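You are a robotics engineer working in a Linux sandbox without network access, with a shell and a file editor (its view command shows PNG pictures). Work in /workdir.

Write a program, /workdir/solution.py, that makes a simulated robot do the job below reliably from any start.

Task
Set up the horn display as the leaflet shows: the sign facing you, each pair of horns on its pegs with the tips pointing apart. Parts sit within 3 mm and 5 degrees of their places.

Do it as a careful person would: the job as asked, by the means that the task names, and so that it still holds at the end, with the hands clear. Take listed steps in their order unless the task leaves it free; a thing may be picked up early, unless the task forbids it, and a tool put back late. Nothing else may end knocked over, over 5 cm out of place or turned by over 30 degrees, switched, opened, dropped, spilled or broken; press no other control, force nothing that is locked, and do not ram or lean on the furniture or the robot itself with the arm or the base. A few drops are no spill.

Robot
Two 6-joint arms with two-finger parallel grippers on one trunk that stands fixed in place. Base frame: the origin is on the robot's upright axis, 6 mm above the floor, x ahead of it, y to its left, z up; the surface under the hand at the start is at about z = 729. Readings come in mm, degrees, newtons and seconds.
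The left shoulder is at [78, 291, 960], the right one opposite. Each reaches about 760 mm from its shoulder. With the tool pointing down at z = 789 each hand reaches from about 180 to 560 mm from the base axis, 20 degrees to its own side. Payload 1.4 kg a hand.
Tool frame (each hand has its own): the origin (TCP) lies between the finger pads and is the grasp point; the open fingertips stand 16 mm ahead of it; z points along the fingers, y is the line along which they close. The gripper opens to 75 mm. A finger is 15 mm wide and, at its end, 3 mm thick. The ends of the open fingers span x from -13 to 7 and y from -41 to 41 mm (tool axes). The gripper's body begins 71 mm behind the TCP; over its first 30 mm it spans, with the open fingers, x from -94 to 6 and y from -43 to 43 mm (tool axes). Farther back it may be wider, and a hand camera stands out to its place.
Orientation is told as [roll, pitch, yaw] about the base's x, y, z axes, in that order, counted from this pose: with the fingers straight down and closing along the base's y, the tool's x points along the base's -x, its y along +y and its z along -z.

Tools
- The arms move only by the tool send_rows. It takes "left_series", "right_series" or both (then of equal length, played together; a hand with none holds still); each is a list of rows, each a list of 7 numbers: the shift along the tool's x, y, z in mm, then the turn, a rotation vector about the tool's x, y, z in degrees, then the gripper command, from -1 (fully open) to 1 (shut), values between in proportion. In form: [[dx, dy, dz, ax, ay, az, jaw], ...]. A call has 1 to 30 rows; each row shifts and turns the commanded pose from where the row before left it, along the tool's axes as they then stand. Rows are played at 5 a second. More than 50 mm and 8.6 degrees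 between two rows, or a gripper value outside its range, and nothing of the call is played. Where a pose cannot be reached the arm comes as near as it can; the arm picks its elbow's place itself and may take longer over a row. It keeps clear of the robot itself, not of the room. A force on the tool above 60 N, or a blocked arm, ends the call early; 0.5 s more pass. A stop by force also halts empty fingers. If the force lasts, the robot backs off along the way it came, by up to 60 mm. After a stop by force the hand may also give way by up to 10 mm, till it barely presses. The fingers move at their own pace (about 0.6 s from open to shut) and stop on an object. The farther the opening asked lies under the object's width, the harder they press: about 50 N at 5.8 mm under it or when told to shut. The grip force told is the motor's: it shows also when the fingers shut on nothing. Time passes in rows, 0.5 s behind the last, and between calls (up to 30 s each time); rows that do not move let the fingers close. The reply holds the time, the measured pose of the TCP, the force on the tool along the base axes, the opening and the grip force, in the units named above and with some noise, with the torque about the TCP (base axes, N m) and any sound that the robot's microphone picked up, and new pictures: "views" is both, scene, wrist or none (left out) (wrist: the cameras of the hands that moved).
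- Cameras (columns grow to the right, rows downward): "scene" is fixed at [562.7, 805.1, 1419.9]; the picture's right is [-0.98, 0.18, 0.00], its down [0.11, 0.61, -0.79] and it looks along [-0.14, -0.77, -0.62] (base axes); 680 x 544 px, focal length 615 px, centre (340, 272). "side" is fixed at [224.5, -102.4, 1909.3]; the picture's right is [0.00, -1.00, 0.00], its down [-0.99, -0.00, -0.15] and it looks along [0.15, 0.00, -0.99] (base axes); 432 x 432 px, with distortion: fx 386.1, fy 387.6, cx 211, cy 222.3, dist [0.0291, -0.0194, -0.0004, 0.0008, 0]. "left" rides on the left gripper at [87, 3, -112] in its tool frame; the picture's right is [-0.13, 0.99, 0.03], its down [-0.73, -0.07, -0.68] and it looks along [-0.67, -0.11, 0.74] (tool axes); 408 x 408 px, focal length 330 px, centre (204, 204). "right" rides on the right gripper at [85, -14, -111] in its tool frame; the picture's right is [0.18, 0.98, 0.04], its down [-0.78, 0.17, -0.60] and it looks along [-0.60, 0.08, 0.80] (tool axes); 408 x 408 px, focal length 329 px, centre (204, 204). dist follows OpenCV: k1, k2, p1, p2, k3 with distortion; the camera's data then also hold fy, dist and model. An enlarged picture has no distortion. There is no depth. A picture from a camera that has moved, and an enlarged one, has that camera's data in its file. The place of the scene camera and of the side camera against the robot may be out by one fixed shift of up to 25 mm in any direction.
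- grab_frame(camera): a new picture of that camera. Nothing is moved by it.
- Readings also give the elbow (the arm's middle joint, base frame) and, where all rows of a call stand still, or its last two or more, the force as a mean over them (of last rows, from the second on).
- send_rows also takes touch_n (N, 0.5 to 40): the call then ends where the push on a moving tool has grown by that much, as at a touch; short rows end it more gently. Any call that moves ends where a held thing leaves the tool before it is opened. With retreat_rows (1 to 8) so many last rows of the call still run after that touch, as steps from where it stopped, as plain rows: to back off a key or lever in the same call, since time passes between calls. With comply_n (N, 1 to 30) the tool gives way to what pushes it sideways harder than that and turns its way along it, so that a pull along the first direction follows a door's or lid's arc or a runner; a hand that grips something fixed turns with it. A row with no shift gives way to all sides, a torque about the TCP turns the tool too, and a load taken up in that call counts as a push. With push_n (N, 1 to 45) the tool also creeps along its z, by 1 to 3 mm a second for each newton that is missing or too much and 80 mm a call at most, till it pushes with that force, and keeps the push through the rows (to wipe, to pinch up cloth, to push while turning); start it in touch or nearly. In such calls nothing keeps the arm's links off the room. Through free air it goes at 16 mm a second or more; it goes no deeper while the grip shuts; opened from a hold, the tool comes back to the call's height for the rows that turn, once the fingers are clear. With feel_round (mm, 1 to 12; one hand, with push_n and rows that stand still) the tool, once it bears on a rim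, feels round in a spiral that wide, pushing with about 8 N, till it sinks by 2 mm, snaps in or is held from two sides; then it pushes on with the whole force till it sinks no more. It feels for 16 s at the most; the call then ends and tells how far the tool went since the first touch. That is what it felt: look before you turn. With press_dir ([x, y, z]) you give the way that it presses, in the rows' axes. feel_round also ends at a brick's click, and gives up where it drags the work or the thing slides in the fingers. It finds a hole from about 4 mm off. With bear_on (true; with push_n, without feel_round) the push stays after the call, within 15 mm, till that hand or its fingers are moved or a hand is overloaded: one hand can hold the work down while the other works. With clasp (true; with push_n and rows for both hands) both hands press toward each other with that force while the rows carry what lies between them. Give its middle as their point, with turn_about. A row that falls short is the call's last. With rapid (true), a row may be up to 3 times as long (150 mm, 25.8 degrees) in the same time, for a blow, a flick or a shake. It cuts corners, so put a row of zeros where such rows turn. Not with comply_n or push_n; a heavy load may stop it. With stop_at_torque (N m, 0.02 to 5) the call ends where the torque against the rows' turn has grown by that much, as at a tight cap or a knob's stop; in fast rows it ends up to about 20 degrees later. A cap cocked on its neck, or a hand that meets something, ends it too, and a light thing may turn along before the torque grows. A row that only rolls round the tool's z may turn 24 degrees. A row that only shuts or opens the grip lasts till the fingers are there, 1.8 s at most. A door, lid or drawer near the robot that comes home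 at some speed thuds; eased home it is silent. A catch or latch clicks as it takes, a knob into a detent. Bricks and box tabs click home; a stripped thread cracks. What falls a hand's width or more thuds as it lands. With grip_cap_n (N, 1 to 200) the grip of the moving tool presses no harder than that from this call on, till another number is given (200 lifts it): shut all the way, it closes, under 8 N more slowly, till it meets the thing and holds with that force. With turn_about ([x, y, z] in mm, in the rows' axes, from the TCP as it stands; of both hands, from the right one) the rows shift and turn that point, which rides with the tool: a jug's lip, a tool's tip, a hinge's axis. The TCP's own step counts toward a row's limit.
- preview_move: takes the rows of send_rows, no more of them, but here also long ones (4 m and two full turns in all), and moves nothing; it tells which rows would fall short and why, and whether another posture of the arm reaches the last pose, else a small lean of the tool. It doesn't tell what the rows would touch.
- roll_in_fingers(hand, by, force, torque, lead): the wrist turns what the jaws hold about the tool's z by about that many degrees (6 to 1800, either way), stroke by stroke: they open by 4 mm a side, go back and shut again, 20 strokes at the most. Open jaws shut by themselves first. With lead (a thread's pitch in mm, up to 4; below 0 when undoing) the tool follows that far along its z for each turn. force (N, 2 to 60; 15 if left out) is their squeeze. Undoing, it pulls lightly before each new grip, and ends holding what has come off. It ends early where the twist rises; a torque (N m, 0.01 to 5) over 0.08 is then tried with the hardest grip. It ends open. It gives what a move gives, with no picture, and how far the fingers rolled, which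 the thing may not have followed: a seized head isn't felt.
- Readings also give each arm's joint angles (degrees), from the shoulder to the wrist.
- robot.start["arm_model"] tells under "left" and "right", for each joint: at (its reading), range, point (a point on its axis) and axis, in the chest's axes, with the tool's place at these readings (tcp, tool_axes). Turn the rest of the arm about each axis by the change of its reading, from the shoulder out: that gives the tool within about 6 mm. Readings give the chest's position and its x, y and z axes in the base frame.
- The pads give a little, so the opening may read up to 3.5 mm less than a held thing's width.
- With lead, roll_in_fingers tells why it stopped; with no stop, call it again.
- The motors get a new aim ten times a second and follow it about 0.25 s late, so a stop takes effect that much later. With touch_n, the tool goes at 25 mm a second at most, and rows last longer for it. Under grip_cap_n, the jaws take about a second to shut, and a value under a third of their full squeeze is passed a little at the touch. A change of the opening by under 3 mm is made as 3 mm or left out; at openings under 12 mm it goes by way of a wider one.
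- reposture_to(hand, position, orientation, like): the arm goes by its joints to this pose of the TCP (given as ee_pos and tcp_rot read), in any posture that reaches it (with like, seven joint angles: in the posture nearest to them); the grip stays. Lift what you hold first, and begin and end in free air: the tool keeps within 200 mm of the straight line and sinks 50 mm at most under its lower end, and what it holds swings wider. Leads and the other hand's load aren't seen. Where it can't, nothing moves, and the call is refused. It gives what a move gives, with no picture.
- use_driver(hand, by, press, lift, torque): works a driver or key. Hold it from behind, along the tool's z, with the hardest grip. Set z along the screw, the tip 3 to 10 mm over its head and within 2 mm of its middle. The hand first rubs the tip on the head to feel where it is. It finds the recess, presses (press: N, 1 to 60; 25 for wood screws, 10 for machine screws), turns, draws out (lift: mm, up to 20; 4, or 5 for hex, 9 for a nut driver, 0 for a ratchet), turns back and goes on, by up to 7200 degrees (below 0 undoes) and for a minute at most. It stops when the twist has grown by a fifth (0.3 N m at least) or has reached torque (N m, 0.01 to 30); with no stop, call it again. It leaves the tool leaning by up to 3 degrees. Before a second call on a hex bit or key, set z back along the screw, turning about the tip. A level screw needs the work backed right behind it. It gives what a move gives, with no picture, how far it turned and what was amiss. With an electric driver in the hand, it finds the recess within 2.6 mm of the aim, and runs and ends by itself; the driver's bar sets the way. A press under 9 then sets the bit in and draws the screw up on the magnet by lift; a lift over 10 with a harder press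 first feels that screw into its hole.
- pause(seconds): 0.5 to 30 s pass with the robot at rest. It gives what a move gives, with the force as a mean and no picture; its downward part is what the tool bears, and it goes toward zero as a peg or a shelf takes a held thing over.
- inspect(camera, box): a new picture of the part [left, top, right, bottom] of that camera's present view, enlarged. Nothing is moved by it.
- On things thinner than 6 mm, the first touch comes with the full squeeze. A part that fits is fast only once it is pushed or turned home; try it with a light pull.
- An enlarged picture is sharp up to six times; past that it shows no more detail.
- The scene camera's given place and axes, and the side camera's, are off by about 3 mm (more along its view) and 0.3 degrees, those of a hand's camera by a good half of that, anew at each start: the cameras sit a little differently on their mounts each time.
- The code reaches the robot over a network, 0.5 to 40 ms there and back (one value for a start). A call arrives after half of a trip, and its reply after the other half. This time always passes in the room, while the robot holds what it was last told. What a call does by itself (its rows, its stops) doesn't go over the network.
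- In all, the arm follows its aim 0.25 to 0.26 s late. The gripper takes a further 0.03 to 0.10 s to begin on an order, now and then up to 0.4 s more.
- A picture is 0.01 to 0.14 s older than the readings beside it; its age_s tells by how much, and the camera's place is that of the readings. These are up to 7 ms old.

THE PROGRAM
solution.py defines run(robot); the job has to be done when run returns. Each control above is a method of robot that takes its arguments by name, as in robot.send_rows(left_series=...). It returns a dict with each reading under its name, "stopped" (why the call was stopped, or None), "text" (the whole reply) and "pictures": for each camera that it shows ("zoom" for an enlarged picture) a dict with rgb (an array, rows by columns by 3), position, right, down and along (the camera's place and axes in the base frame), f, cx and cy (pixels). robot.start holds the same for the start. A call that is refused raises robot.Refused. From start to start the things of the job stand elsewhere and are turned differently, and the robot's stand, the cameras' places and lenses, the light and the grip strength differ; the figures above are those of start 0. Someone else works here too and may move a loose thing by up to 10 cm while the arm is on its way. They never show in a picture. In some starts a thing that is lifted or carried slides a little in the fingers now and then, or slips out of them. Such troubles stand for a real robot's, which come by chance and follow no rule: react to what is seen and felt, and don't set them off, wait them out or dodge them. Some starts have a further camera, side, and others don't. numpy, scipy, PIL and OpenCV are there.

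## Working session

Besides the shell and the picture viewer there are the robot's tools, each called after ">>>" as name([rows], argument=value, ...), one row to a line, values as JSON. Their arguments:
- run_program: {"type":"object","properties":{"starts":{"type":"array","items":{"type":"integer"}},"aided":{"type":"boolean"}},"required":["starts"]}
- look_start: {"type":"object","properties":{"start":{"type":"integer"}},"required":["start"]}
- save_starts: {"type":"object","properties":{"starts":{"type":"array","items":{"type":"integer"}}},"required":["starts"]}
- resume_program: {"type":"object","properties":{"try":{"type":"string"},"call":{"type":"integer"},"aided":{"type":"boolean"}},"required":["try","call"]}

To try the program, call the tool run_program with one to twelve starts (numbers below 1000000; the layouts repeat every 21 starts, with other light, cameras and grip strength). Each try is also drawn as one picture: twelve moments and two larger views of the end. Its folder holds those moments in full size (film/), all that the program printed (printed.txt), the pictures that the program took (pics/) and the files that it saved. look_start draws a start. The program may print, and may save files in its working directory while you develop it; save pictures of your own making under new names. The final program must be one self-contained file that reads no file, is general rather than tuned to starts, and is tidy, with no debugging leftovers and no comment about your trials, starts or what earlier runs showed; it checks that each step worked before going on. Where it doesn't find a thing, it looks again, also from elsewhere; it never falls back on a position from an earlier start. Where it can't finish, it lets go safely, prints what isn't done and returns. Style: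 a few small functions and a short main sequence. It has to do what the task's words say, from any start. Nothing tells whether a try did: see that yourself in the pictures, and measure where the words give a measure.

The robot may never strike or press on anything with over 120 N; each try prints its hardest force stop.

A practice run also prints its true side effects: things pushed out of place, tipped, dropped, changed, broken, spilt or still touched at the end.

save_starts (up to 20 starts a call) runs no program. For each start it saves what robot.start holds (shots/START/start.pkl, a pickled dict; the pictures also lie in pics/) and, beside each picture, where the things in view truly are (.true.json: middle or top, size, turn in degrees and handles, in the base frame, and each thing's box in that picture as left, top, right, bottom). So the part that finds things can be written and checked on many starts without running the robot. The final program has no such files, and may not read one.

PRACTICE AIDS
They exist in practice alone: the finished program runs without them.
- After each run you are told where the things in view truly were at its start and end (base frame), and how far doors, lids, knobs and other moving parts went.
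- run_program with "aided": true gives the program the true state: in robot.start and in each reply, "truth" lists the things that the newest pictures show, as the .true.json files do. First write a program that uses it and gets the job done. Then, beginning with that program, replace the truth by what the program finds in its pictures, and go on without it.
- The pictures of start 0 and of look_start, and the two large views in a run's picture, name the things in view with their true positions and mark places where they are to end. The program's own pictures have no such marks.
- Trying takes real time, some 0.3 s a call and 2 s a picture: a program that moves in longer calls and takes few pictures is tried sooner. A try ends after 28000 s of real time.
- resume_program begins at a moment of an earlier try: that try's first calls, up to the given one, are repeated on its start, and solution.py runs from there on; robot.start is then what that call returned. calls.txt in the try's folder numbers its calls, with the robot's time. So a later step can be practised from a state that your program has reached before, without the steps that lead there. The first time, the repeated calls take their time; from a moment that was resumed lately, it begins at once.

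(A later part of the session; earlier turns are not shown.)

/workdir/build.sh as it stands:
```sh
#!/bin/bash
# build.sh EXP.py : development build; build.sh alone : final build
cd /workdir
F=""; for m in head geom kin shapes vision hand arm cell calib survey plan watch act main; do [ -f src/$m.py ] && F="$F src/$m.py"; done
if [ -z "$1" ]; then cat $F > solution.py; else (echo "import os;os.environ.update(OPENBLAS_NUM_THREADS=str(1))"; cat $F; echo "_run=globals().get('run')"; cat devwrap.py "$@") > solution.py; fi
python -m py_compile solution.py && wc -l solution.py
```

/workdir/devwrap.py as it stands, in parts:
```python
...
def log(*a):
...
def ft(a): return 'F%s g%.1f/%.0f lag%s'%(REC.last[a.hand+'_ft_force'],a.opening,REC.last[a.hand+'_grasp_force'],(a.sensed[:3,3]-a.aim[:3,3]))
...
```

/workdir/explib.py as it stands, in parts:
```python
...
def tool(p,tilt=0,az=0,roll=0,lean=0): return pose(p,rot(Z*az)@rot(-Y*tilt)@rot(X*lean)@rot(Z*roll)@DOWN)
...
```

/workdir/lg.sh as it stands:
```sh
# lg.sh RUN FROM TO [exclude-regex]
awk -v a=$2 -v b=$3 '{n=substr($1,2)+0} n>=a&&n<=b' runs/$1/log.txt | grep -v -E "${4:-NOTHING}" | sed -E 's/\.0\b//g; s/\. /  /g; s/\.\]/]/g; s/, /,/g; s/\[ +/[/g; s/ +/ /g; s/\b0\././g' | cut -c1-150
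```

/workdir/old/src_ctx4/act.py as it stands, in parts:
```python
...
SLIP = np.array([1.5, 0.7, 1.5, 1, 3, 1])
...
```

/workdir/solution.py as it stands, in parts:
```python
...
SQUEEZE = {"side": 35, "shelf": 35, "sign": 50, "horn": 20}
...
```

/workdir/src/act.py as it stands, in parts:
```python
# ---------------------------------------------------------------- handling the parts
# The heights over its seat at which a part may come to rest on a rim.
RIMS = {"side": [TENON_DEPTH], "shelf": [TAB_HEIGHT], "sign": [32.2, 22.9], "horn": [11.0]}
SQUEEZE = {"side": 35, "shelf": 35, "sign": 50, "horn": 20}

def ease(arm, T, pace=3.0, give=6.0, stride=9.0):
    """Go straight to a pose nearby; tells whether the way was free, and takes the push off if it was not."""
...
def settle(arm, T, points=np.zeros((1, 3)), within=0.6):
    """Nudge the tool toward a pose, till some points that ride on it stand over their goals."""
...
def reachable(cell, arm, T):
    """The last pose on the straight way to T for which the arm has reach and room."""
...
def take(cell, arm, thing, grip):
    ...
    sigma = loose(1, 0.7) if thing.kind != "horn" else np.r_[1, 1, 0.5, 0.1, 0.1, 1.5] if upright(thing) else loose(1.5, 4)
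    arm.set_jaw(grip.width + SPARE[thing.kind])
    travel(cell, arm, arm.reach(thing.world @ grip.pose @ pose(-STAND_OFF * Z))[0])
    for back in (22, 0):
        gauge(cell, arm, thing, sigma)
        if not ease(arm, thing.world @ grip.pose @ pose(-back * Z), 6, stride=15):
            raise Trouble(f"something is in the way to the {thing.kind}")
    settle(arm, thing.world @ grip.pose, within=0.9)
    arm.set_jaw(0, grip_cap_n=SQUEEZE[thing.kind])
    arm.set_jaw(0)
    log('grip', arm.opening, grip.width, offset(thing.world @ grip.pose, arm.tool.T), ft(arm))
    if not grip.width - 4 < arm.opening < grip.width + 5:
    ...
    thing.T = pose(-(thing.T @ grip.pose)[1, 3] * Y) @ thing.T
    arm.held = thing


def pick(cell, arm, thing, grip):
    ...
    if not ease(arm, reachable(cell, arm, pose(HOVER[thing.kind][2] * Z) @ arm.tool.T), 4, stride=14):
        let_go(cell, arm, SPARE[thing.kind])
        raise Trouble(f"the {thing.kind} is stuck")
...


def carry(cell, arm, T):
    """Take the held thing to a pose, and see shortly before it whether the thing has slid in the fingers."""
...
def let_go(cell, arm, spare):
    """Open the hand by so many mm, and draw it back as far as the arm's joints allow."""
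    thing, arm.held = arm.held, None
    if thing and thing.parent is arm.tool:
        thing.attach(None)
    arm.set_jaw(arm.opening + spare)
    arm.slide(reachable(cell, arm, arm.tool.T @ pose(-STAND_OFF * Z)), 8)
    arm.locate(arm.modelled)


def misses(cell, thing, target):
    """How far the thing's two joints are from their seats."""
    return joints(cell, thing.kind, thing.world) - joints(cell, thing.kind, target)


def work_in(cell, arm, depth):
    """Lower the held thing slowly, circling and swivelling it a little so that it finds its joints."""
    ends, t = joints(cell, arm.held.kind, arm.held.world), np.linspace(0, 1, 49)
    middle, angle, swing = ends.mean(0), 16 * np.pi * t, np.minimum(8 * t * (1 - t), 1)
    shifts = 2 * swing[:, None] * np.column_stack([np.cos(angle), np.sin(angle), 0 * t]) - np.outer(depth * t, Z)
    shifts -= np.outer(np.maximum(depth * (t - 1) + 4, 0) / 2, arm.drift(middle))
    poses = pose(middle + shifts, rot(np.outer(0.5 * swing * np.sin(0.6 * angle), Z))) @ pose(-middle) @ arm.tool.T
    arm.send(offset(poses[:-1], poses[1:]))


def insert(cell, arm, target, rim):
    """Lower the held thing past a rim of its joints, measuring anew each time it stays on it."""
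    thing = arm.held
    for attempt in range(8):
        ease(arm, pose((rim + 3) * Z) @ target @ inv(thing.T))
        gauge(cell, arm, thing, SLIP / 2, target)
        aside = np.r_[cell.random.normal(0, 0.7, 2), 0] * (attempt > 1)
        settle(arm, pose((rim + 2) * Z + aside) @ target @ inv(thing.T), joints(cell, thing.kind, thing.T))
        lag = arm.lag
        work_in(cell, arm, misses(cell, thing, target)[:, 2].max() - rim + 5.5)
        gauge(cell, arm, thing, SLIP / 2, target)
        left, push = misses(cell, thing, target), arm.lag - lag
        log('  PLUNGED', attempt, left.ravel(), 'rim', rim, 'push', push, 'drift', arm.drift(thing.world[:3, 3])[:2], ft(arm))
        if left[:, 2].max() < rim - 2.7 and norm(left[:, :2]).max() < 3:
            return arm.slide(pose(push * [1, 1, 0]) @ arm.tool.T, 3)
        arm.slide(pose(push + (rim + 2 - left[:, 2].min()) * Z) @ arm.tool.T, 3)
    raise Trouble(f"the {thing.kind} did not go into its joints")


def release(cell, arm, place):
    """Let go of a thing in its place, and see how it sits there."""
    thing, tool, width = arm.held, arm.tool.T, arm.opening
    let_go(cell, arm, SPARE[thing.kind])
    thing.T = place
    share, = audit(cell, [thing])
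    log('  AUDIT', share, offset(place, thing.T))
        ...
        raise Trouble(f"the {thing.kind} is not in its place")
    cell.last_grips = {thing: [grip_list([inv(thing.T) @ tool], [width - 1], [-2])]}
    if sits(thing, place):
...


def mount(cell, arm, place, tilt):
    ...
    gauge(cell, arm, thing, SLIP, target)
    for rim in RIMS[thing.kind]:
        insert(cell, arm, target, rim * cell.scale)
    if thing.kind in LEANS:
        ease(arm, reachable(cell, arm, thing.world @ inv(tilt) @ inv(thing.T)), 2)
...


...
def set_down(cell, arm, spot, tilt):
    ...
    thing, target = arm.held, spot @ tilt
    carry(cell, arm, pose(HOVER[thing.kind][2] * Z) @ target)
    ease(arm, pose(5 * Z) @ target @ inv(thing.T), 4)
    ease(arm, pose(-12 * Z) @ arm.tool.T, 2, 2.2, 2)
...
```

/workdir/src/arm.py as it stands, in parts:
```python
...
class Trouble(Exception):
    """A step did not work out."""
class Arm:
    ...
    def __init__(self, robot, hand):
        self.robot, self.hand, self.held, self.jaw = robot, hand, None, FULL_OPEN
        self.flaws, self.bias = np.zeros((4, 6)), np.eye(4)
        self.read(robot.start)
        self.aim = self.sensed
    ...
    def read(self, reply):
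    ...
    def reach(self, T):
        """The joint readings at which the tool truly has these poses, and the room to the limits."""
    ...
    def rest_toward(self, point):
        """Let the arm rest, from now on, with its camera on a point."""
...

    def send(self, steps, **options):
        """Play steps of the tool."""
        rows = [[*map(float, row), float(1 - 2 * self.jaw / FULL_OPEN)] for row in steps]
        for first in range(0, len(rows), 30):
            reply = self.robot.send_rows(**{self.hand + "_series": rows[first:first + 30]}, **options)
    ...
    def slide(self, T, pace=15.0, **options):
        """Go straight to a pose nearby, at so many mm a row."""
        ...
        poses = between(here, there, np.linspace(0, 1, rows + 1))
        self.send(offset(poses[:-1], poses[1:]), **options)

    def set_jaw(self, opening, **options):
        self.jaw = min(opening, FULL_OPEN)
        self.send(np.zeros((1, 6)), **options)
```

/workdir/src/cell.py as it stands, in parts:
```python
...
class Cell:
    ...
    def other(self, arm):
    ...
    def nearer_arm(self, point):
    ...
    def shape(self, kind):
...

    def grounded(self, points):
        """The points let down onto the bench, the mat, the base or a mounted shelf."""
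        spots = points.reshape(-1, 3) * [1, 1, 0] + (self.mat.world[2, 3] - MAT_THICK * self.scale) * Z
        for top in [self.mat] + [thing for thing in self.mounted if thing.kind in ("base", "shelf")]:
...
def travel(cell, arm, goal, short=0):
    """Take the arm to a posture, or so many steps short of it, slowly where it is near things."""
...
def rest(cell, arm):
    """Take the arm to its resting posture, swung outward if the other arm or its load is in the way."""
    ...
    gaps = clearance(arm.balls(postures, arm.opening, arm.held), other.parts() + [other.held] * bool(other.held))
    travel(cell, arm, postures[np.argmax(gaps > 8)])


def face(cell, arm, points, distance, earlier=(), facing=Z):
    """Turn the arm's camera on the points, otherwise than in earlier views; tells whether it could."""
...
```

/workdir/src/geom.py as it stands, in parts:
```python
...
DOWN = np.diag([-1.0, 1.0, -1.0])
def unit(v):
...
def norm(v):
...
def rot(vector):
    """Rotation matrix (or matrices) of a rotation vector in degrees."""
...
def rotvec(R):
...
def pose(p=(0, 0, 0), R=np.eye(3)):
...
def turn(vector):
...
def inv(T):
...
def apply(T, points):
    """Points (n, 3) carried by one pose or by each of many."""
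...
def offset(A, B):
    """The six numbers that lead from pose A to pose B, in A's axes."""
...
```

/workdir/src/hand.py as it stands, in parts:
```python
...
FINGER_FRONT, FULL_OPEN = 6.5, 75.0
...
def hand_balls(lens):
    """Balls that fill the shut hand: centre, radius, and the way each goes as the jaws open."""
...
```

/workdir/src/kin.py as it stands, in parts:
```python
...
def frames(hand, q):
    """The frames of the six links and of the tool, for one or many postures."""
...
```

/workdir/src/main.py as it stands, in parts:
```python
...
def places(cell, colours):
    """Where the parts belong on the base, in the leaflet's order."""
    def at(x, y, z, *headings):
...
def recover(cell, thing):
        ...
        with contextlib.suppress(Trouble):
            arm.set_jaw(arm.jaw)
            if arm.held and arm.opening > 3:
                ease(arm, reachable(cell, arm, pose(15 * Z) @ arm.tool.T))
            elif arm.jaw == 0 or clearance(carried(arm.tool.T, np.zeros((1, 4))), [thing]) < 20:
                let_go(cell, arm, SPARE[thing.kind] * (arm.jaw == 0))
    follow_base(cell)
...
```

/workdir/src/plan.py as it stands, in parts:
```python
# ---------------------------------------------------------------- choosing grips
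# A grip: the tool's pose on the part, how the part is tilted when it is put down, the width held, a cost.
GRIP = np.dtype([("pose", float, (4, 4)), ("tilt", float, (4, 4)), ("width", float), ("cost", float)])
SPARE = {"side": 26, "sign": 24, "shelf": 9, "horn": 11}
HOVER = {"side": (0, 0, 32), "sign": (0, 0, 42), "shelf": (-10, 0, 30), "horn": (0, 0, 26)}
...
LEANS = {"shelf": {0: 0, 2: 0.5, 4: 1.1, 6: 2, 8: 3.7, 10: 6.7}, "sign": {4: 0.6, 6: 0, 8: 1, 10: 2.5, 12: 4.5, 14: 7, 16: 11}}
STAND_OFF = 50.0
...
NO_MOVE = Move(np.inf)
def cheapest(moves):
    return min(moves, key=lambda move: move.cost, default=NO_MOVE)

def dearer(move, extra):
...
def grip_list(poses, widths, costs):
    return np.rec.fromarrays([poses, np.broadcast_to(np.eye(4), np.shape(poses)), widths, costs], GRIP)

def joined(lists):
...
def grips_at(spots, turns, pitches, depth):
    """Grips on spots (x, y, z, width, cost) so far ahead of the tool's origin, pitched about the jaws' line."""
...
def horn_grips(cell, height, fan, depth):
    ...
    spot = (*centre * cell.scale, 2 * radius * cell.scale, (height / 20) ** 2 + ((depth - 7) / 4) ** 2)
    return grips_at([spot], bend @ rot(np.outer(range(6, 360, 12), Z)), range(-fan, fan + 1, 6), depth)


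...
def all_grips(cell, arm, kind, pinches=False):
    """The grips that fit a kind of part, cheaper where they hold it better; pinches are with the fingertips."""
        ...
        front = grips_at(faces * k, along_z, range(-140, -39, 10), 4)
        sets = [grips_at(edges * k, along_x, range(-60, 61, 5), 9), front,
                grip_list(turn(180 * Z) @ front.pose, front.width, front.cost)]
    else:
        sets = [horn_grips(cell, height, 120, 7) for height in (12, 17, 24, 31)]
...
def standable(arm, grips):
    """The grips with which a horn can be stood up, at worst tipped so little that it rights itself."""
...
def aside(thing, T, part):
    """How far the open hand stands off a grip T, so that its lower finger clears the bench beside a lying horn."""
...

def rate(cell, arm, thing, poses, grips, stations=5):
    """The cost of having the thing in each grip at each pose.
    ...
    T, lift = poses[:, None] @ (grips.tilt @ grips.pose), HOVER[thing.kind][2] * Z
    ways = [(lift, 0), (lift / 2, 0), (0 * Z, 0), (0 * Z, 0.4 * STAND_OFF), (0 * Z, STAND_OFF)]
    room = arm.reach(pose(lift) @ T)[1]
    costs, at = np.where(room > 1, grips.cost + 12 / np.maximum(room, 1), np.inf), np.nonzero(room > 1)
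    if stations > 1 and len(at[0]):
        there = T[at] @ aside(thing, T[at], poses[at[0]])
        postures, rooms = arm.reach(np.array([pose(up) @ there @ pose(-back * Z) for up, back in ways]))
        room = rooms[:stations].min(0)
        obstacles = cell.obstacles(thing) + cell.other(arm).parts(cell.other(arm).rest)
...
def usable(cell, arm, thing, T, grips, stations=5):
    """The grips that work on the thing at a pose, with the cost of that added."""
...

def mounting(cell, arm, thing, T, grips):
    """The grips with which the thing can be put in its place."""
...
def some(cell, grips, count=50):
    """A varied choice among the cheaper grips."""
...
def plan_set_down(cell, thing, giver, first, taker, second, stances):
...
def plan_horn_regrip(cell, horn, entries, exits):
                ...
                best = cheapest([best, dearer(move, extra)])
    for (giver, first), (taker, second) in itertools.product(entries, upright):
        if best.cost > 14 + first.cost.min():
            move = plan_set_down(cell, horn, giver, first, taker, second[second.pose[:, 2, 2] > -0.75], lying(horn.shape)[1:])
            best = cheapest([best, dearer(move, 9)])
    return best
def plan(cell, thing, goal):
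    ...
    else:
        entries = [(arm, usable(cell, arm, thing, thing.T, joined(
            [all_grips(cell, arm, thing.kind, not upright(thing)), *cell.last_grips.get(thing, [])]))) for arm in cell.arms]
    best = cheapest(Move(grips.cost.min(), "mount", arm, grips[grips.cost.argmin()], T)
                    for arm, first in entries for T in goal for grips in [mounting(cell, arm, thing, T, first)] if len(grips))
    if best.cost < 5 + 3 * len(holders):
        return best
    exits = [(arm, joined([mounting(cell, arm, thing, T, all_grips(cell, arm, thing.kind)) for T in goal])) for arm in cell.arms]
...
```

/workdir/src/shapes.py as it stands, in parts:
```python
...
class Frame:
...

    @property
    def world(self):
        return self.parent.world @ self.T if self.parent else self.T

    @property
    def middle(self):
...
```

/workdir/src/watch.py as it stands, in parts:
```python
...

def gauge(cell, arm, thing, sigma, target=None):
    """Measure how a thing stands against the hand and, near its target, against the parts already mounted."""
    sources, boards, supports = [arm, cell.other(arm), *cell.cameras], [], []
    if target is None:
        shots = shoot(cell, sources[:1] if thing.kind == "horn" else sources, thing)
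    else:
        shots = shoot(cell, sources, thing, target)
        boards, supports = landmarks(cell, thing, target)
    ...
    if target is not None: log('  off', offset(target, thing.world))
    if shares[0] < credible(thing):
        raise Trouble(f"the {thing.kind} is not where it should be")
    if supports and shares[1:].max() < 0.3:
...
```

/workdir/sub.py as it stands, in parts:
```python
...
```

```bash
cd /workdir && cat > tmp/a.py <<'E'
from sub import *
sub('plan','''# A grip: the tool's pose on the part, how the part is tilted when it is put down, the width held, a cost.
GRIP = np.dtype([("pose", float, (4, 4)), ("tilt", float, (4, 4)), ("width", float), ("cost", float)])''',
'''# A grip: the tool's pose on the part, how the open hand stands aside from that pose,
# how the part is tilted when it is put down, the width held, and a cost.
GRIP = np.dtype([*((name, float, (4, 4)) for name in ("pose", "aside", "tilt")), ("width", float), ("cost", float)])''')
sub('plan','[poses, np.broadcast_to(np.eye(4), np.shape(poses)), widths, costs]','[poses, *[np.broadcast_to(np.eye(4), np.shape(poses))] * 2, widths, costs]')
sub('plan','"shelf": 9, "horn": 11}','"shelf": 10, "horn": 11}')
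sub('plan','''        sets = [grips_at(edges * k, along_x, range(-60, 61, 5), 9), front,
                grip_list(turn(180 * Z) @ front.pose, front.width, front.cost)]
''','''        sets = [front, grip_list(turn(180 * Z) @ front.pose, front.width, front.cost)]
        for lean in (0, -4, 4):
            sets.append(grips_at(edges * k, along_x, range(-60, 61, 5 if lean == 0 else 15), 9))
            sets[-1].aside = pose(9 * Z, rot(lean * sets[-1].pose[:, 1, :3])) @ pose(-9 * Z)
            sets[-1].cost += abs(lean) / 8
''')
subdef('plan','aside','''
def ways_to_take(cell, arm, thing):
    """The grips that work on a loose thing. Beside a lying horn, the lower finger opens less than the upper."""
    grips = joined([all_grips(cell, arm, thing.kind, not upright(thing)), *cell.last_grips.get(thing, [])])
    if thing.kind == "horn" and not upright(thing):
        slopes = (thing.T @ grips.pose)[:, 2, 1]
        grips.aside = pose(np.outer(np.clip(1.6 * slopes, -0.85, 0.85) * SPARE["horn"] / 2, Y))
    return usable(cell, arm, thing, thing.T, grips)
''')
s=open('src/plan.py').read();i=s.index('def ways_to_take');j=s.index('def rate(');blk=s[i:j];s=s[:i]+s[j:];s=s.replace('def mounting(',blk+'def mounting(');open('src/plan.py','w').write(s)
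sub('plan','''        there = T[at] @ aside(thing, T[at], poses[at[0]])
        postures, rooms = arm.reach(np.array([pose(up) @ there @ pose(-back * Z) for up, back in ways]))
''','''        shut, opened = T[at], T[at] @ grips.aside[at[1]]
        postures, rooms = arm.reach(np.array([pose(lift) @ shut, pose(lift / 2) @ shut]
                                             + [opened @ pose(-back * STAND_OFF * Z) for back in (0, 0.4, 1)]))
''')
sub('plan','''    ways = [(lift, 0), (lift / 2, 0), (0 * Z, 0), (0 * Z, 0.4 * STAND_OFF), (0 * Z, STAND_OFF)]
    room = arm.reach(pose(lift) @ T)[1]
''','''    body = arm.hand_balls[arm.hand_balls[:, 3] > 15]
    above_bench = (T[..., 2, :3] @ body[:, :3].T + T[..., 2, 3:] - body[:, 3]).min(-1) > cell.bench_level - 1
    room = np.zeros(above_bench.shape)
    room[above_bench] = arm.reach(pose(lift) @ T[above_bench])[1]
''')
sub('plan','''        entries = [(arm, usable(cell, arm, thing, thing.T, joined(
            [all_grips(cell, arm, thing.kind, not upright(thing)), *cell.last_grips.get(thing, [])]))) for arm in cell.arms]
''','''        entries = [(arm, ways_to_take(cell, arm, thing)) for arm in cell.arms]
''')
sub('cell','''    def grounded(self, points):''','''    @property
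    def bench_level(self):
        return self.mat.world[2, 3] - MAT_THICK * self.scale

    def grounded(self, points):''')
sub('cell','(self.mat.world[2, 3] - MAT_THICK * self.scale) * Z','self.bench_level * Z')
E
python - < tmp/a.py; (python t6.py 8 13 14 & python t6.py 29 35 32; wait)
```

```text
29 sidR4 sidR4 sheR1 sheRh13Lh3R0(y-19 p45 t-0 st128 q5 45) sigR1(y-12 p18 t6 st80 q5 17) L2 R2 R2 Ls5R2 R2 R2 _Ls10R2 _Ls17Ls7R2 R2 R2 R3 t27
8 sidR4 sidR4 sheR1 sheRh13Lh3R1(y-29 p10 t-0 st76 q5 9) sigR1(y-12 p18 t6 st80 q5 17) L2 R2 R2 Ls5R2 R3 R2 _Ls20Ls9L2 _Ls18R2 R2 R2 R3 t29
35 sidRh5L0 sidLh5R0 sheL1 sheL4(y-19 p45 t-6 st6 q5 -39) sigRh7L2(y87 p84 t6 st29 q5 -80) L2 L2 _Ls13L2 L2 R2 R2 R3 R3 L2 _Rs30Ls8L2 L2 t14
13 sidLh5R0 sidR4 sheL1 sheR2(y17 p30 t-0 st60 q5 28) sigR2(y-12 p12 t6 st25 q5 10) L3 R2 L2 Rs5R2 _Ls10L2 Ls5L2 _L10 R2 R2 _Rs14R2 R3 t15
32 sidLh4R0 sidRh6Lh4R0 sheR1 sheR2(y-13 p20 t-2 st14 q5 17) sigR3(y0 p18 t8 st11 q5 15) L2 R2 R2 Rs4R2 L2 Ls5R2 _Ls18R2 R2 L4 R2 L2 t11
14 sidRh5L0 sidLh5R0 sheL1 sheL6(y-34 p40 t-8 st8 q5 -33) sigRh6L2(y87 p84 t6 st29 q5 -80) L2 L3 _Ls11L2 L3 R2 R2 R3 R3 L2 _FAIL[ 747. -391.] R2 t12
```

```bash
cd /workdir && cat > tmp/a.py <<'E'
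from t6 import *
np.set_printoptions(precision=1,suppress=True,linewidth=200)
for i in (8,14):
  c=fake_cell(i)
  for a in c.arms: a.rest_toward(c.base.middle);rest(c,a)
  PL=places(c,['white','blue','gold','green','black','red'])
  for P in PL[:5]:
    t=[t for t in c.things if t.kind==P.kind and t not in c.mounted][0]
    if i==8 and P.name=='upper shelf':
        u=ways_to_take(c,c.arms[1],t);u=u[np.argsort(u.cost)[:5]];print(u.cost,u.pose[:,1,3],rotvec(u.aside)[:,0]);print([mounting(c,c.arms[1],t,T,u).cost[:3] for T in c.base.T@P.poses])
    t.T=c.base.T@P.poses[0];c.mounted.append(t)
  for h in c.things:
    if h.kind=='horn' and not upright(h):
        arm=c.nearer_arm(h.middle);u=ways_to_take(c,arm,h);st=standable(arm,u)
        print(i,h.middle,h.T[:3,2],len(u),u.cost.min().round(1),len(st),len(st) and np.sort(st.cost)[:3],len(st) and st[st.cost.argmin()].pose[:3,:3].T.ravel())
        up=standable(arm,some(c,all_grips(c,arm,'horn'),600))
        print('  stand',plan_set_down(c,h,arm,st,arm,up,np.eye(4)).cost,'lay',plan_set_down(c,h,arm,u,arm,up[up.pose[:,2,2]>-.75],lying(h.shape)[1:]).cost,(up.pose[:,2,2]>-.75).sum())
E
python - < tmp/a.py
```

```text
[8.4 8.4 9.1 9.1 9.2] [ -62.5  -62.5 -105.4 -105.4  -77.6] [3.9 3.9 4.  4.  3.9]
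[array([], dtype=float64), array([], dtype=float64)]
8 [345.9 281.9 750. ] [-1.  -0.1 -0.2] 826 1.6 1 [21.6] [ 0.2  0.4  0.9  0.8  0.4 -0.4 -0.5  0.8 -0.2]
  stand 23.153295874783815 lay 10.19660621989732 131
8 [440.1 279.9 747.9] [ 0.9 -0.3 -0.1] 880 1.5 20 [11.7 13.4 13.8] [-0.1  0.2 -1.   1.   0.2 -0.1  0.2 -1.  -0.2]
  stand 13.176806040803182 lay 15.630705258250963 142
14 [701.9 395.  742.9] [-1.  -0.1 -0.2] 92 3.8 92 [7.  7.2 7.4] [-0.5  0.1  0.9  0.1  1.  -0.  -0.9  0.1 -0.5]
  stand 8.678086904822695 lay inf 134
14 [ 746.9 -391.1  742.9] [ 0.9 -0.3 -0.2] 13 7.7 0 0 0
  stand inf lay inf 133
```

```bash
cd /workdir && cp tmp/a.py tmp/b.py && cat > tmp/a.py <<'E'
from sub import *
sub('plan','''    above_bench = (T[..., 2, :3] @ body[:, :3].T + T[..., 2, 3:] - body[:, 3]).min(-1) > cell.bench_level - 1
    room = np.zeros(above_bench.shape)
    room[above_bench] = arm.reach(pose(lift) @ T[above_bench])[1]
''','''    floors = np.minimum(cell.grounded(poses[:, :3, 3])[:, 2:], cell.mat.world[2, 3])
    above = (T[..., 2, :3] @ body[:, :3].T + T[..., 2, 3:] - body[:, 3]).min(-1) > floors - 1
    room = np.zeros(above.shape)
    room[above] = arm.reach(pose(lift) @ T[above])[1]
''')
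sub('cell','''    @property
    def bench_level(self):
        return self.mat.world[2, 3] - MAT_THICK * self.scale

''','')
sub('cell','self.bench_level * Z','(self.mat.world[2, 3] - MAT_THICK * self.scale) * Z')
sub('plan','''            move = plan_set_down(cell, horn, giver, first, taker, second[second.pose[:, 2, 2] > -0.75], lying(horn.shape)[1:])
''','''            first = first.copy()
            first.aside, first.tilt = np.eye(4), np.eye(4)
            move = plan_set_down(cell, horn, giver, first, taker, second[second.pose[:, 2, 2] > -0.75], pose(4 * Z) @ lying(horn.shape))
''')
sub('plan','''            first = first.copy()
            first.aside, first.tilt = np.eye(4), np.eye(4)
''','')
E
python - < tmp/a.py; sed -i 's/lying(h.shape)\[1:\]/pose(4*Z)@lying(h.shape)/' tmp/b.py; python - < tmp/b.py | grep stand
```

```text
  stand 23.153295874783815 lay 5.377582161640319 131
  stand 13.176806040803182 lay 6.861397971400255 142
  stand 8.678086904822695 lay 15.52289799104779 134
  stand inf lay inf 133
```

```bash
cd /workdir && cat > tmp/a.py <<'E'
from sub import *
sub('plan','''            move = plan_set_down(cell, horn, giver, first, taker, second[second.pose[:, 2, 2] > -0.75], pose(4 * Z) @ lying(horn.shape))
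            best = cheapest([best, dearer(move, 9)])
''','''            second = second[second.pose[:, 2, 2] > -0.75]
            move = plan_set_down(cell, horn, giver, first, taker, second, pose(4 * Z) @ lying(horn.shape))
            best = cheapest([best, dearer(move, extra)])
''')
sub('plan','''    for (giver, first), (taker, second) in itertools.product(entries, upright):
        if best.cost > 14 + first.cost.min():
''','''    options = [(9, *option) for option in upright] + [(18, arm, all_grips(cell, arm, "horn")) for arm in cell.arms]
    for (extra, taker, second), (giver, first) in itertools.product(options, entries):
        if best.cost > extra + first.cost.min() + 5:
''')
# ---- arm: jaw ramp and tracing a path
sub('arm','''    def send(self, steps, **options):
        """Play steps of the tool."""
        rows = [[*map(float, row), float(1 - 2 * self.jaw / FULL_OPEN)] for row in steps]
''','''    def send(self, steps, jaw=None, **options):
        """Play steps of the tool, while the jaws go evenly to another opening if one is given."""
        before, self.jaw = self.jaw, self.jaw if jaw is None else min(jaw, FULL_OPEN)
        rows = np.column_stack([steps, 1 - 2 * np.linspace(before, self.jaw, len(steps) + 1)[1:] / FULL_OPEN]).tolist()
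''')
sub('arm','''        self.send(offset(poses[:-1], poses[1:]), **options)

    def set_jaw(self, opening, **options):
        self.jaw = min(opening, FULL_OPEN)
        self.send(np.zeros((1, 6)), **options)
''','''        self.send(offset(poses[:-1], poses[1:]), **options)

    def trace(self, poses):
        """Go through close poses, one in each row."""
        poses = frames(self.hand, self.reach(np.concatenate([[self.tool.T], poses]))[0])[-1]
        self.send(offset(poses[:-1], poses[1:]))

    def set_jaw(self, opening, **options):
        self.send(np.zeros((1, 6)), opening, **options)
''')
sub('act','''    arm.set_jaw(grip.width + SPARE[thing.kind])
    travel(cell, arm, arm.reach(thing.world @ grip.pose @ pose(-STAND_OFF * Z))[0])
    for back in (22, 0):
        gauge(cell, arm, thing, sigma)
        if not ease(arm, thing.world @ grip.pose @ pose(-back * Z), 6, stride=15):
            raise Trouble(f"something is in the way to the {thing.kind}")
    settle(arm, thing.world @ grip.pose, within=0.9)
    arm.set_jaw(0, grip_cap_n=SQUEEZE[thing.kind])
    arm.set_jaw(0)
''','''    opened = grip.pose @ grip.aside
    arm.set_jaw(grip.width + SPARE[thing.kind], grip_cap_n=SQUEEZE[thing.kind])
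    travel(cell, arm, arm.reach(thing.world @ opened @ pose(-STAND_OFF * Z))[0])
    for back in (22, 0):
        gauge(cell, arm, thing, sigma)
        if not ease(arm, thing.world @ opened @ pose(-back * Z), 6, stride=15):
            raise Trouble(f"something is in the way to the {thing.kind}")
    settle(arm, thing.world @ opened, within=0.9)
    arm.send(np.tile(offset(opened, grip.pose) / 3, (3, 1)), grip.width + 1)
    arm.set_jaw(0)
''')
E
python - < tmp/a.py; (python t6.py 14 8 & python t6.py 35 21; wait); grep -h "grip " runs/021_start*/log.txt | cut -c1-110 | head -40; python rr.py 021_start14 1288 1298 green
```

```text
35 sidRh5L0 sidLh5R0 sheL1 sheL4(y-19 p45 t-6 st6 q5 -39) sigRh7L2(y87 p84 t6 st29 q5 -80) L2 L2 _Ls13L2 L2 R2 R2 R3 R3 L2 _Rs23Ls8L2 L2 t13
14 sidRh5L0 sidLh5R0 sheL1 sheL6(y-34 p40 t-8 st8 q5 -33) sigRh6L2(y87 p84 t6 st29 q5 -80) L2 L3 _Ls11L2 L3 R2 R2 R3 R3 L2 _Rs22Rs8R2 R2 t14
21 sidLh4R0 sidRh6Lh3R0 sheR2 sheR3(y-13 p25 t-0 st11 q5 24) sigRh10L5(y125 p90 t10 st4 q5 -82) Ls5L2 Rs4R2 L3 Ls6R2 Ls4L2 R2 _Ls7L2 R2 R2 L5 _Rs23Ls8L2 t15
8 sidR4 sidR4 sheR1 sheRh13Lh3R1(y-29 p10 t-0 st76 q5 9) sigR1(y-12 p18 t6 st80 q5 17) L2 R2 R2 Ls5R2 R3 R2 _Ls21Ls7R2 _Ls16Ls6R2 R2 R2 R3 t29
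[141] grip 8.7 8.91 [ 1.1 -0.3  1.2 -0.   0.2 -0.1] F[0.3, -1.1, 0.0] g8.7/33 lag[0.9 0.3 0.1]
[169] grip 8.7 8.91 [ 0.6 -0.3  1.  -0.3 -0.1 -0. ] F[0.5, 0.6, -1.1] g8.7/33 lag[ 0.  -0.3 -0.4]
[234] grip 8.7 8.91 [-0.1 -0.2  0.3  0.2 -0.2  0.1] F[0.2, 0.2, 0.5] g8.7/40 lag[ 0.5 -1.1  0.4]
[263] grip 8.7 8.91 [ 0.9 -0.2  0.4 -0.   0.1  0.5] F[0.5, 0.3, 0.2] g8.7/36 lag[-0.3  0.3  0.4]
[421] grip 8.7 8.91 [ 0.3 -0.3  0.3  0.1  0.2 -0.2] F[0.5, -0.4, 0.4] g8.7/40 lag[ 0.1 -0.2  1.7]
[450] grip 8.4 8.91 [ 1.  -0.2  0.3 -0.2  0.   0. ] F[1.4, 0.5, 1.0] g8.4/40 lag[-1.1  0.7  0.1]
[528] grip 51.2 51.7 [ 0.5 -0.2  0.8 -0.  -0.1 -0.3] F[0.3, 0.4, -0.6] g51.2/33 lag[ 0.1 -0.3  0.3]
[611] grip 51.2 51.7 [ 1.8 -0.   0.8 -0.3  0.3 -0.4] F[0.3, 0.1, 0.9] g51.2/33 lag[ 0.  -0.6  0.9]
[683] grip 5.3 5.96 [-0.1 -0.  -0.9 -0.5  0.1 -0.1] F[-0.7, -0.7, -0.2] g5.3/54 lag[-1.1  1.1  1.8]
[716] grip 5.3 5.96 [ 0.5 -0.   1.2 -0.4 -0.   0.4] F[0.4, 1.1, -0.6] g5.3/55 lag[ 0.2 -0.8 -0.1]
[866] grip 28.8 25.78 [ 0.9  0.4  0.5 -0.2  0.1 -0. ] F[-0.4, -0.3, 0.4] g28.8/16 lag[-0.2 -1.6  1.5]
[906] grip 29.1 27.8 [0.4 0.  0.3 0.3 0.2 0.1] F[0.3, -0.2, 0.6] g29.1/16 lag[ 1.6 -1.3  0.5]
[929] grip 29.7 28.6 [-0.6 -0.4  0.4 -0.2 -0.1 -0.1] F[-0.1, 0.1, 0.0] g29.7/16 lag[0.4 3.3 1.1]
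[979] grip 30.0 28.6 [-0.1 -0.1  0.5  0.4  0.   0.1] F[0.6, 0.4, 0.4] g30.0/16 lag[-1.8  2.8  0.1]
[1017] grip 30.0 28.6 [-0.1  0.1  0.   0.4 -0.1  0.3] F[0.3, 0.4, -0.4] g30.0/16 lag[ 0.2 -0.5  1.5]
[1079] grip 29.7 28.6 [-1.2  0.2  0.3  0.1 -0.1  0.1] F[-0.2, -0.1, -0.1] g29.7/16 lag[-1.2 -0.7  1.6]
[1158] grip 30.0 28.6 [-0.2 -0.5  0.8  0.2 -0.1  0.2] F[1.1, 0.4, 1.4] g30.0/16 lag[0.  1.4 0.6]
[1241] grip 28.3 25.78 [-0.4  1.  -0.1 -0.2 -0.1  0.2] F[0.0, 0.1, 0.5] g28.3/16 lag[1.2 1.  0.3]
[1290] grip 30.0 28.6 [-0.1 -0.5  0.9  0.3  0.1  0.2] F[-0.1, -0.7, 0.4] g30.0/17 lag[0.8 1.2 0.3]
[1381] grip 30.2 28.6 [ 1.1 -1.2  1.3 -0.   0.2 -0.2] F[0.4, -0.8, 0.3] g30.2/17 lag[ 0.2 -0.7 -0.3]
[1426] grip 29.7 28.6 [ 0.2 -0.1  1.   0.1  0.2 -0.2] F[0.5, 0.0, 0.2] g29.7/17 lag[ 3.6 -1.   2.5]
[1472] grip 24.9 22.09 [-0.6 -0.1  1.2 -0.2 -0.   0. ] F[0.8, -0.5, 1.1] g24.9/16 lag[ 3.5 -0.8  1.5]
[1504] grip 30.5 30.09 [ 0.3  1.1  0.6  0.  -0.   0.3] F[1.0, 0.2, -0.4] g30.5/16 lag[-0.3  0.4  0.6]
[1546] grip 30.2 28.6 [ 0.3 -0.   0.5  0.  -0.1 -0.2] F[0.3, 0.2, 0.2] g30.2/16 lag[0.5 0.4 0.7]
[1590] grip 30.0 28.7 [ 0.4 -0.1  1.  -0.1 -0.1 -0.1] F[0.2, 0.7, -0.4] g30.0/16 lag[ 1.  -0.7 -0.5]
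[1612] grip 30.5 30.09 [ 0.4 -0.2 -0.3  0.1  0.  -0.1] F[-0.5, -0.3, 1.0] g30.5/17 lag[0.3 0.3 0.3]
[1654] grip 29.7 28.6 [-0.4  0.6 -0.6 -0.3 -0.  -0. ] F[0.1, 0.5, -0.4] g29.7/17 lag[0.4 0.2 0.6]
[1705] grip 30.2 28.6 [0.1 0.3 0.1 0.1 0.3 0.2] F[0.0, 0.5, 0.0] g30.2/16 lag[-0.9  0.2  1. ]
[125] grip 25.7 26.28 [-0.  -1.   1.6 -0.  -0.5  0. ] F[0.3, 0.0, 0.8] g25.7/33 lag[-0.6  0.9 -1.1]
[188] grip 7.9 8.37 [-0.8 -0.4  0.5 -0.2 -0.2 -0.3] F[-0.4, 0.2, 1.0] g7.9/44 lag[-1.7  0.1  1.1]
[215] grip 7.8 8.37 [ 0.4 -0.5  0.8  0.1  0.2  0.3] F[-0.7, -0.5, 0.2] g7.8/44 lag[-0.1  1.2  0. ]
[273] grip 48.1 48.56 [-1.1  1.1  0.  -0.1  0.1 -0.4] F[0.7, 0.9, 4.1] g48.1/31 lag[-1.7  2.6 -0.1]
[335] grip 48.1 48.56 [ 0.4  0.3  0.3 -0.  -0.1 -0.1] F[-0.4, -0.6, 0.8] g48.1/32 lag[-0.1  2.8 -0.7]
[396] grip 4.9 5.6 [-0.6 -0.1  1.1  0.1  0.1 -0.2] F[0.4, -0.1, -0.5] g4.9/56 lag[-2.2  4.3 -1.2]
[124] grip 8.2 8.59 [ 0.5 -0.8 -0.2  0.3 -0.2  0. ] F[-0.9, 2.2, -0.2] g8.2/31 lag[ 0.6 -1.8  1.3]
[218] grip 8.2 8.59 [-0.4  0.2 -0.1 -0.4 -0.2  0. ] F[-0.7, -0.3, 0.6] g8.2/31 lag[-0.6 -0.6 -0.2]
[246] grip 8.5 8.59 [-0.7  0.3  0.2  0.4 -0.1  0.2] F[-0.3, -0.2, 0.2] g8.5/31 lag[ 1.4 -1.2 -2.2]
[300] grip 8.5 8.59 [-0.8  0.2  0.2  0.2 -0.2  0.1] F[-0.8, 0.5, 0.9] g8.5/32 lag[ 2.3 -2.1 -1.4]
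[327] grip 8.2 8.59 [ 0.5 -0.8  0.   0.   0.1  0. ] F[-0.6, -0.5, -0.8] g8.2/40 lag[-0.2 -0.6  0.3]
[379] grip 49.5 49.82 [-0.4 -0.1  0.   0.3  0.   0.2] F[0.4, -1.2, -1.0] g49.5/31 lag[ 3.  -2.5  0.2]
1288 r t1334.2 1 [ 587.9 -313.8  760.1] g 40.9 0.1 [ 1.8 -0.3 -1.1] (array([ 0.1,  0.8, 13.9]), 134.0, 0) 
1289 r t1335.7 1 [ 588.5 -313.8  759.6] g 30.0 16.1 [-1.4  1.1  1.1] (array([-0.5,  0.8, 14.4]), 134.0, 0) 
1290 r t1336.4 1 [ 588.5 -313.8  759.9] g 30.0 16.7 [-0.1 -0.7  0.4] (array([-0.5,  0.8, 14.1]), 134.0, 0) 
1291 r t1337.7 4 [ 587.8 -314.6  769.7] g 30.0 16.2 [ 0.9 -0.2 -0.6] (array([-0.8,  1.6, 14.3]), 134.0, 0) 
1292 r t1339.0 4 [ 587.4 -313.7  784.1] g 30.0 16.5 [ 0.5  0.2 -0.6] (array([-0.4,  0.7, 13.9]), 134.0, 0) 
1294 r t1343.6 20 [ 591.9 -369.1  806.7] g 30.0 16.0 [-2.3  0.6 -0.5] (array([ 0.1, -3.9, 12.3]), 20.0, 2) 
1296 r t1344.4 1 [ 605.  -379.9  786.1] g 30.0 0.0 [-2.2 -0.6  0.2] (array([ -2. ,   5.9, -12.1]), 13.0, 0) 
1297 r t1345.4 2 [ 606.  -380.4  783.4] g 18.8 15.8 [-0.9 -0.1  0. ] (array([-4. ,  5.4, -8.4]), 13.0, 0) stopped in row 1 (right hand): the held thing left the tool;
1298 l t1346.1 1 [ 213.9  206.3 1040.7] g 38.9 0.1 [ 0.  -1.1  0.4] (array([ 325.1, -300.3, -201.7]), -175.0, 0) 
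```

```bash
cd /workdir && cat > tmp/a.py <<'E'
from sub import *
sub('plan','''    return grips_at([spot], bend @ rot(np.outer(range(6, 360, 12), Z)), range(-fan, fan + 1, 6), depth)
''','''    grips, rings = grips_at([spot], bend @ rot(np.outer(range(6, 360, 12), Z)), range(-fan, fan + 1, 6), depth), cell.shape("horn").rings
    x, _, z = apply(inv(grips.pose), rings[:, :3]).T
    covered = (z < 16) & (z - 20 < x) & (x < FINGER_FRONT)
    grips.width = np.maximum(grips.width, 2 * (rings[:, 3:4] * covered).max(0))
    return grips[grips.width < spot[3] + 4.5]
''')
sub('act','''# The heights over its seat at which a part may come to rest on a rim.
RIMS = {"side": [TENON_DEPTH], "shelf": [TAB_HEIGHT], "sign": [32.2, 22.9], "horn": [11.0]}
''','''# The rims on which a part may come to rest: their height over its seat, and whether they have a lead-in.
RIMS = {"side": [(TENON_DEPTH, True)], "shelf": [(TAB_HEIGHT, True)], "sign": [(32.2, True), (22.9, False)], "horn": [(11.1, True)]}
PRELOAD, ENTERED = 4.5, 2.4
'''.replace("and whether they have a lead-in","and whether it can be waggled there"))
s=open('src/act.py').read();i=s.index('def misses(');j=s.index('def release(')
s=s[:i]+'''def misses(cell, thing, target):
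    """How far the thing's two joints are from their seats."""
    return joints(cell, thing.kind, thing.world) - joints(cell, thing.kind, target)


def plunge(cell, arm, height):
    """Lower the held thing onto a rim that lies so far below it, and press lightly."""
    drops, drift = np.linspace(0, height + PRELOAD, 11)[1:], arm.drift(joints(cell, arm.held.kind, arm.held.world).mean(0))
    arm.trace(pose(-np.outer(drops, Z) - np.outer(np.maximum(drops - height, 0), 0.6 * drift)) @ arm.tool.T)


def rub(cell, arm, left, hanging, push, waggle):
    """Draw the joints that are hanging on their rim slowly across their seats."""
    ends, t = joints(cell, arm.held.kind, arm.held.world), np.linspace(0, 1, 31)[1:, None]
    middle, spread, miss = ends.mean(0), ends[1] - ends[0], left[hanging].mean(0) * [1, 1, 0]
    way = -unit(miss) if waggle else -cell.base.T[:3, 0]
    shift, swivel = 2 * way - miss, 0 * Z
    if norm(spread) > 100:
        sweeps = (2 * way - left) * hanging[:, None] * [1, 1, 0]
        shift, swivel = sweeps.mean(0), np.degrees(np.cross(spread, sweeps[1] - sweeps[0])) * Z / (spread @ spread)
    shifts = t * (shift + push - PRELOAD * (arm.drift(middle) + Z))
    shifts += 2.2 * waggle * np.minimum(8 * t * (1 - t), 1) * np.sin(10 * np.pi * t) * np.cross(Z, way)
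    arm.trace(pose(middle + shifts, rot(t * swivel)) @ pose(-middle) @ arm.tool.T)


def insert(cell, arm, target, rim, waggle):
    """Lower the held thing past a rim of its joints, measuring anew each time it stays on it."""
    thing = arm.held
    for attempt in range(7):
        ease(arm, pose((rim + 3) * Z) @ target @ inv(thing.T))
        gauge(cell, arm, thing, SLIP / 2, target)
        lead = -0.7 * arm.drift(thing.world[:3, 3]) if waggle else cell.base.T[:3, 0]
        lead = lead + np.r_[cell.random.normal(0, 0.7, 2), 0] * (attempt > 1) * waggle
        settle(arm, pose((rim + 2) * Z + lead) @ target @ inv(thing.T), joints(cell, thing.kind, thing.T))
        lag = arm.lag
        plunge(cell, arm, misses(cell, thing, target)[:, 2].mean() - rim)
        for _ in range(3):
            left = misses(cell, thing, target)
            log('   rub?', left.ravel(), 'push', arm.lag - lag, REC.last[arm.hand + '_ft_force'])
            if left[:, 2].max() > rim - ENTERED:
                rub(cell, arm, left, left[:, 2] > max(rim - ENTERED, left[:, 2].max() - 1.5), arm.lag - lag, waggle)
            else: break
        gauge(cell, arm, thing, SLIP / 2, target)
        left, push = misses(cell, thing, target), arm.lag - lag
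        log('  PLUNGED', attempt, left.ravel(), 'rim', rim, 'push', push, 'drift', arm.drift(thing.world[:3, 3])[:2], ft(arm))
        if left[:, 2].max() < rim - ENTERED and norm(left[:, :2]).max() < 3:
            return arm.slide(pose(push * [1, 1, 0]) @ arm.tool.T, 3)
        arm.slide(pose(push + (rim + 2 - left[:, 2].min()) * Z) @ arm.tool.T, 3)
    raise Trouble(f"the {thing.kind} did not go into its joints")


'''+s[j:]
open('src/act.py','w').write(s)
sub('act','''    for rim in RIMS[thing.kind]:
        insert(cell, arm, target, rim * cell.scale)
''','''    for rim, waggle in RIMS[thing.kind]:
        insert(cell, arm, target, rim * cell.scale, waggle)
''')
E
python - < tmp/a.py; bash lg.sh 021_start14 842 856; bash lg.sh 021_start14 649 661
```

```text
[842] meas sign [.75] [[.76,240],[.68,198],[.61,194]] seat [.1 -.1 .1 -0 .1 -.1] piv [0 0 .3]
[842] off [2.3 -.3 19 .1 -.2 0 ]
[842] PLUNGED 2 [.4 -.3 18.8 .2 -.3 19.4] rim 23.72 push [-.7 .1 1.9] drift [-0 -.2] F[.8,.1,-1] g5.3/55 lag[1 -.3 -1.1]
[844] ease [5 .2 .2] push [1 -.3 .2] [-4.3,0,.8]
[845] ease [0 -0 -6.6] push [-.5 -.1 2 ] [.5,-1.2,.5]
[846] ease [0 -0 -13.3] push [-.4 -.3 4.2] [-.1,.5,-.5]
[847] home [1.6 -1.1 9.5 .2 -1.1 -0 ] F[-.6,-.4,.4] g5.3/55 lag[2.3 -.9 -.7]
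[855] meas sign [.79] [[.79,228],[.66,173],[.62,187]] seat [.1 -.3 -.1 -.1 .2 .1] piv [-.9 .4 -1.7]
[855] AUDIT .76 [.1 -.3 -.1 -.1 .2 .1]
[856] ##### left black horn 831.9
[856] == mount 4.47 left horn black [.9 5.5 30 ] [1.7 -7.9 -5.9] [0 0 0]
[649] meas shelf [.5,.63] [[.71,325],[0,0],[.7,316]] seat [4 0 4.7 -.2 1.1 -.4] piv [-1.4 -0 6.7]
[649] off [.3 -.5 4.1 .1 -1.3 .2]
[649] PLUNGED 0 [.3 -.4 4.1 -.5 -.5 4.2] rim 9.53 push [.9 -1.6 1.9] drift [.4 -.4] F[1.8,.8,-.8] g50.7/30 lag[1.2 .7 .4]
[651] ease [.5 0 0 ] push [-.7 -2.2 2.5] [-2.7,1.1,2]
[652] ease [0 0 -4] push [0 .6 2.7] [-3.4,1.2,4]
[653] ease [0 0 -8.1] push [.8 -.9 6.2] [.7,0,8.8]
[654] home [-2.3 -6.1 6.6 -.9 -7.2 -.1] F[-3.4,1.1,2.6] g50.7/30 lag[-1 -2.5 5.5]
[660] meas shelf [.7] [[.71,274],[.61,75],[.64,361]] seat [.3 -.2 -0 -0 0 0 ] piv [-1.4 .2 -1.3]
[660] AUDIT .68 [.3 -.2 -0 -0 0 0 ]
[661] ##### sign 693.5
[661] == hand over 6.82 right sign [0 -12.4 51.7] [0 0 -10] [0 0 0]
```

```bash
cd /workdir && cat > tmp/a.py <<'E'
from sub import *
sub('plan','    return min(moves, key=lambda move: move.cost, default=NO_MOVE)','    return min([NO_MOVE, *moves], key=lambda move: move.cost)')
sub('arm','''        self.flaws, self.bias = np.zeros((4, 6)), np.eye(4)
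''','''        self.flaws, self.bias, self.held_width, self.doubts = np.zeros((4, 6)), np.eye(4), 0.0, 0
''')
sub('cell','''    travel(cell, arm, postures[np.argmax(gaps > 8)])
''','''    travel(cell, arm, postures[np.argmax(gaps > 8)])
    if not arm.held and arm.jaw < FULL_OPEN:
        arm.set_jaw(FULL_OPEN)
''')
sub('watch','''def gauge(cell, arm, thing, sigma, target=None):''','''def follow_taper(arm):
    """Where the jaws have closed further on a horn, it has slid out of them as far as its taper tells."""
    if arm.held and arm.held.kind == "horn" and arm.opening < arm.held_width - 1.5:
        rings = arm.held.shape.rings
        before, now = (rings[abs(2 * rings[:, 3] - width).argmin(), :3] for width in (arm.held_width, arm.opening))
        arm.held.T, arm.held_width = arm.held.T @ pose(before - now), arm.opening
        log('TAPER', before - now)


def gauge(cell, arm, thing, sigma, target=None):''')
sub('watch','''    sources, boards, supports = [arm, cell.other(arm), *cell.cameras], [], []
''','''    sources, boards, supports = [arm, cell.other(arm), *cell.cameras], [], []
    if arm.held and arm.opening < 3:
        raise Trouble(f"the {thing.kind} has slipped out of the fingers")
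    follow_taper(arm)
''')
sub('watch','''    if shares[0] < credible(thing):
        raise''','''    arm.doubts = arm.doubts + 1 if shares[0] < credible(thing) else 0
    if arm.doubts:
        raise''')
sub('act','''    arm.held = thing
''','''    arm.held, arm.held_width = thing, arm.opening
''')
sub('act','''    """Open the hand by so many mm, and draw it back as far as the arm's joints allow."""
    thing, arm.held = arm.held, None
    if thing and thing.parent is arm.tool:
        thing.attach(None)
    arm.set_jaw(arm.opening + spare)
''','''    """Open the hand by so many mm if it is shut, and draw it back as far as the arm's joints allow."""
    thing, arm.held = arm.held, None
    if thing and thing.parent is arm.tool:
        thing.attach(None)
    if arm.jaw == 0:
        arm.set_jaw(arm.opening + spare)
''')
sub('main','let_go(cell, arm, SPARE[thing.kind] * (arm.jaw == 0))','let_go(cell, arm, SPARE[thing.kind])')
sub('main','''            arm.set_jaw(arm.jaw)
            if arm.held and arm.opening > 3:
''','''            arm.set_jaw(arm.jaw)
        with contextlib.suppress(Trouble):
            if arm.held and arm.opening > 3:
                follow_taper(arm)
''')
sub('act','thing, tool, width = arm.held, arm.tool.T, arm.opening','thing, tool = arm.held, arm.tool.T')
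sub('act','[width - 1], [-2]','[arm.held_width], [-2]')
subdef('act','mount','''
def stand_up(cell, arm, place):
    """Loosen the grip on the sign, which leans in the notches' mouths, and right it with the nearer finger."""
    arm.set_jaw(arm.held_width + 4)
    side, opening = -np.sign(arm.tool.T[:3, 1] @ place[:3, 0]), arm.held_width + SPARE["sign"]
    tip = inv(place) @ arm.tool.T @ pose((0, side * arm.opening / 2, 16), rot(12 * side * X))
    tip[0, 3] = -SIGN_THICK / 2 - 1
    arm.slide(reachable(cell, arm, place @ tip @ pose((0, -side * opening / 2, -16))), 3, jaw=opening)


def mount(cell, arm, place, tilt):
    """Put the held thing in its place, as far home as the arm can follow it."""
    thing, target = arm.held, place @ tilt
    carry(cell, arm, pose(cell.base.T[:3, :3] @ HOVER[thing.kind]) @ target)
    gauge(cell, arm, thing, SLIP, target)
    for rim, waggle in RIMS[thing.kind]:
        insert(cell, arm, target, rim * cell.scale, waggle)
    if thing.kind in LEANS:
        ease(arm, reachable(cell, arm, thing.world @ inv(tilt) @ inv(thing.T)), 2)
    log('  righted', offset(place, thing.world), ft(arm))
    if thing.kind == "sign" and offset(place, thing.world)[4] < -3:
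        stand_up(cell, arm, place)
    else:
        ease(arm, reachable(cell, arm, pose(-(misses(cell, thing, place)[:, 2].max() + 1) * Z) @ arm.tool.T), 2, 3, 7)
    release(cell, arm, place)
''')
sub('act','''    carry(cell, arm, pose(HOVER[thing.kind][2] * Z) @ target)
    ease(arm, pose(5 * Z)''','''    hover = pose(HOVER[thing.kind][2] * Z) @ target
    if arm.doubts < 2:
        carry(cell, arm, hover)
    else:
        travel(cell, arm, arm.reach(hover @ inv(thing.T))[0])
    ease(arm, pose(5 * Z)''')
sub('plan','''    if best.cost < 5 + 3 * len(holders):
''','''    best = dearer(best, sum(3 * arm.doubts ** 2 + 12 * (arm.opening < 19) for arm in holders if thing.kind == "horn"))
    if best.cost < 5 + 3 * len(holders):
''')
E
python - < tmp/a.py; cat > tmp/a.py <<'E'
from dev import *
# sign of the stand-up turn: hand must swing toward the robot
for R in (rot(90*Z)@DOWN,rot(-90*Z)@DOWN):
    side=-np.sign(R[0,1]);T=pose(R=R)@pose((0,side*5,16),rot(12*side*X));print(side,apply(T,[0,0,-100]),apply(pose(R=R),[0,side*5,16]))
E
python - < tmp/a.py; bash build.sh exp11.py; rm -f STOP
```

```text
1.0 [-25.8   0.   81.8] [ -5.   0. -16.]
-1.0 [-25.8  -0.   81.8] [ -5.  -0. -16.]
2286 solution.py
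```

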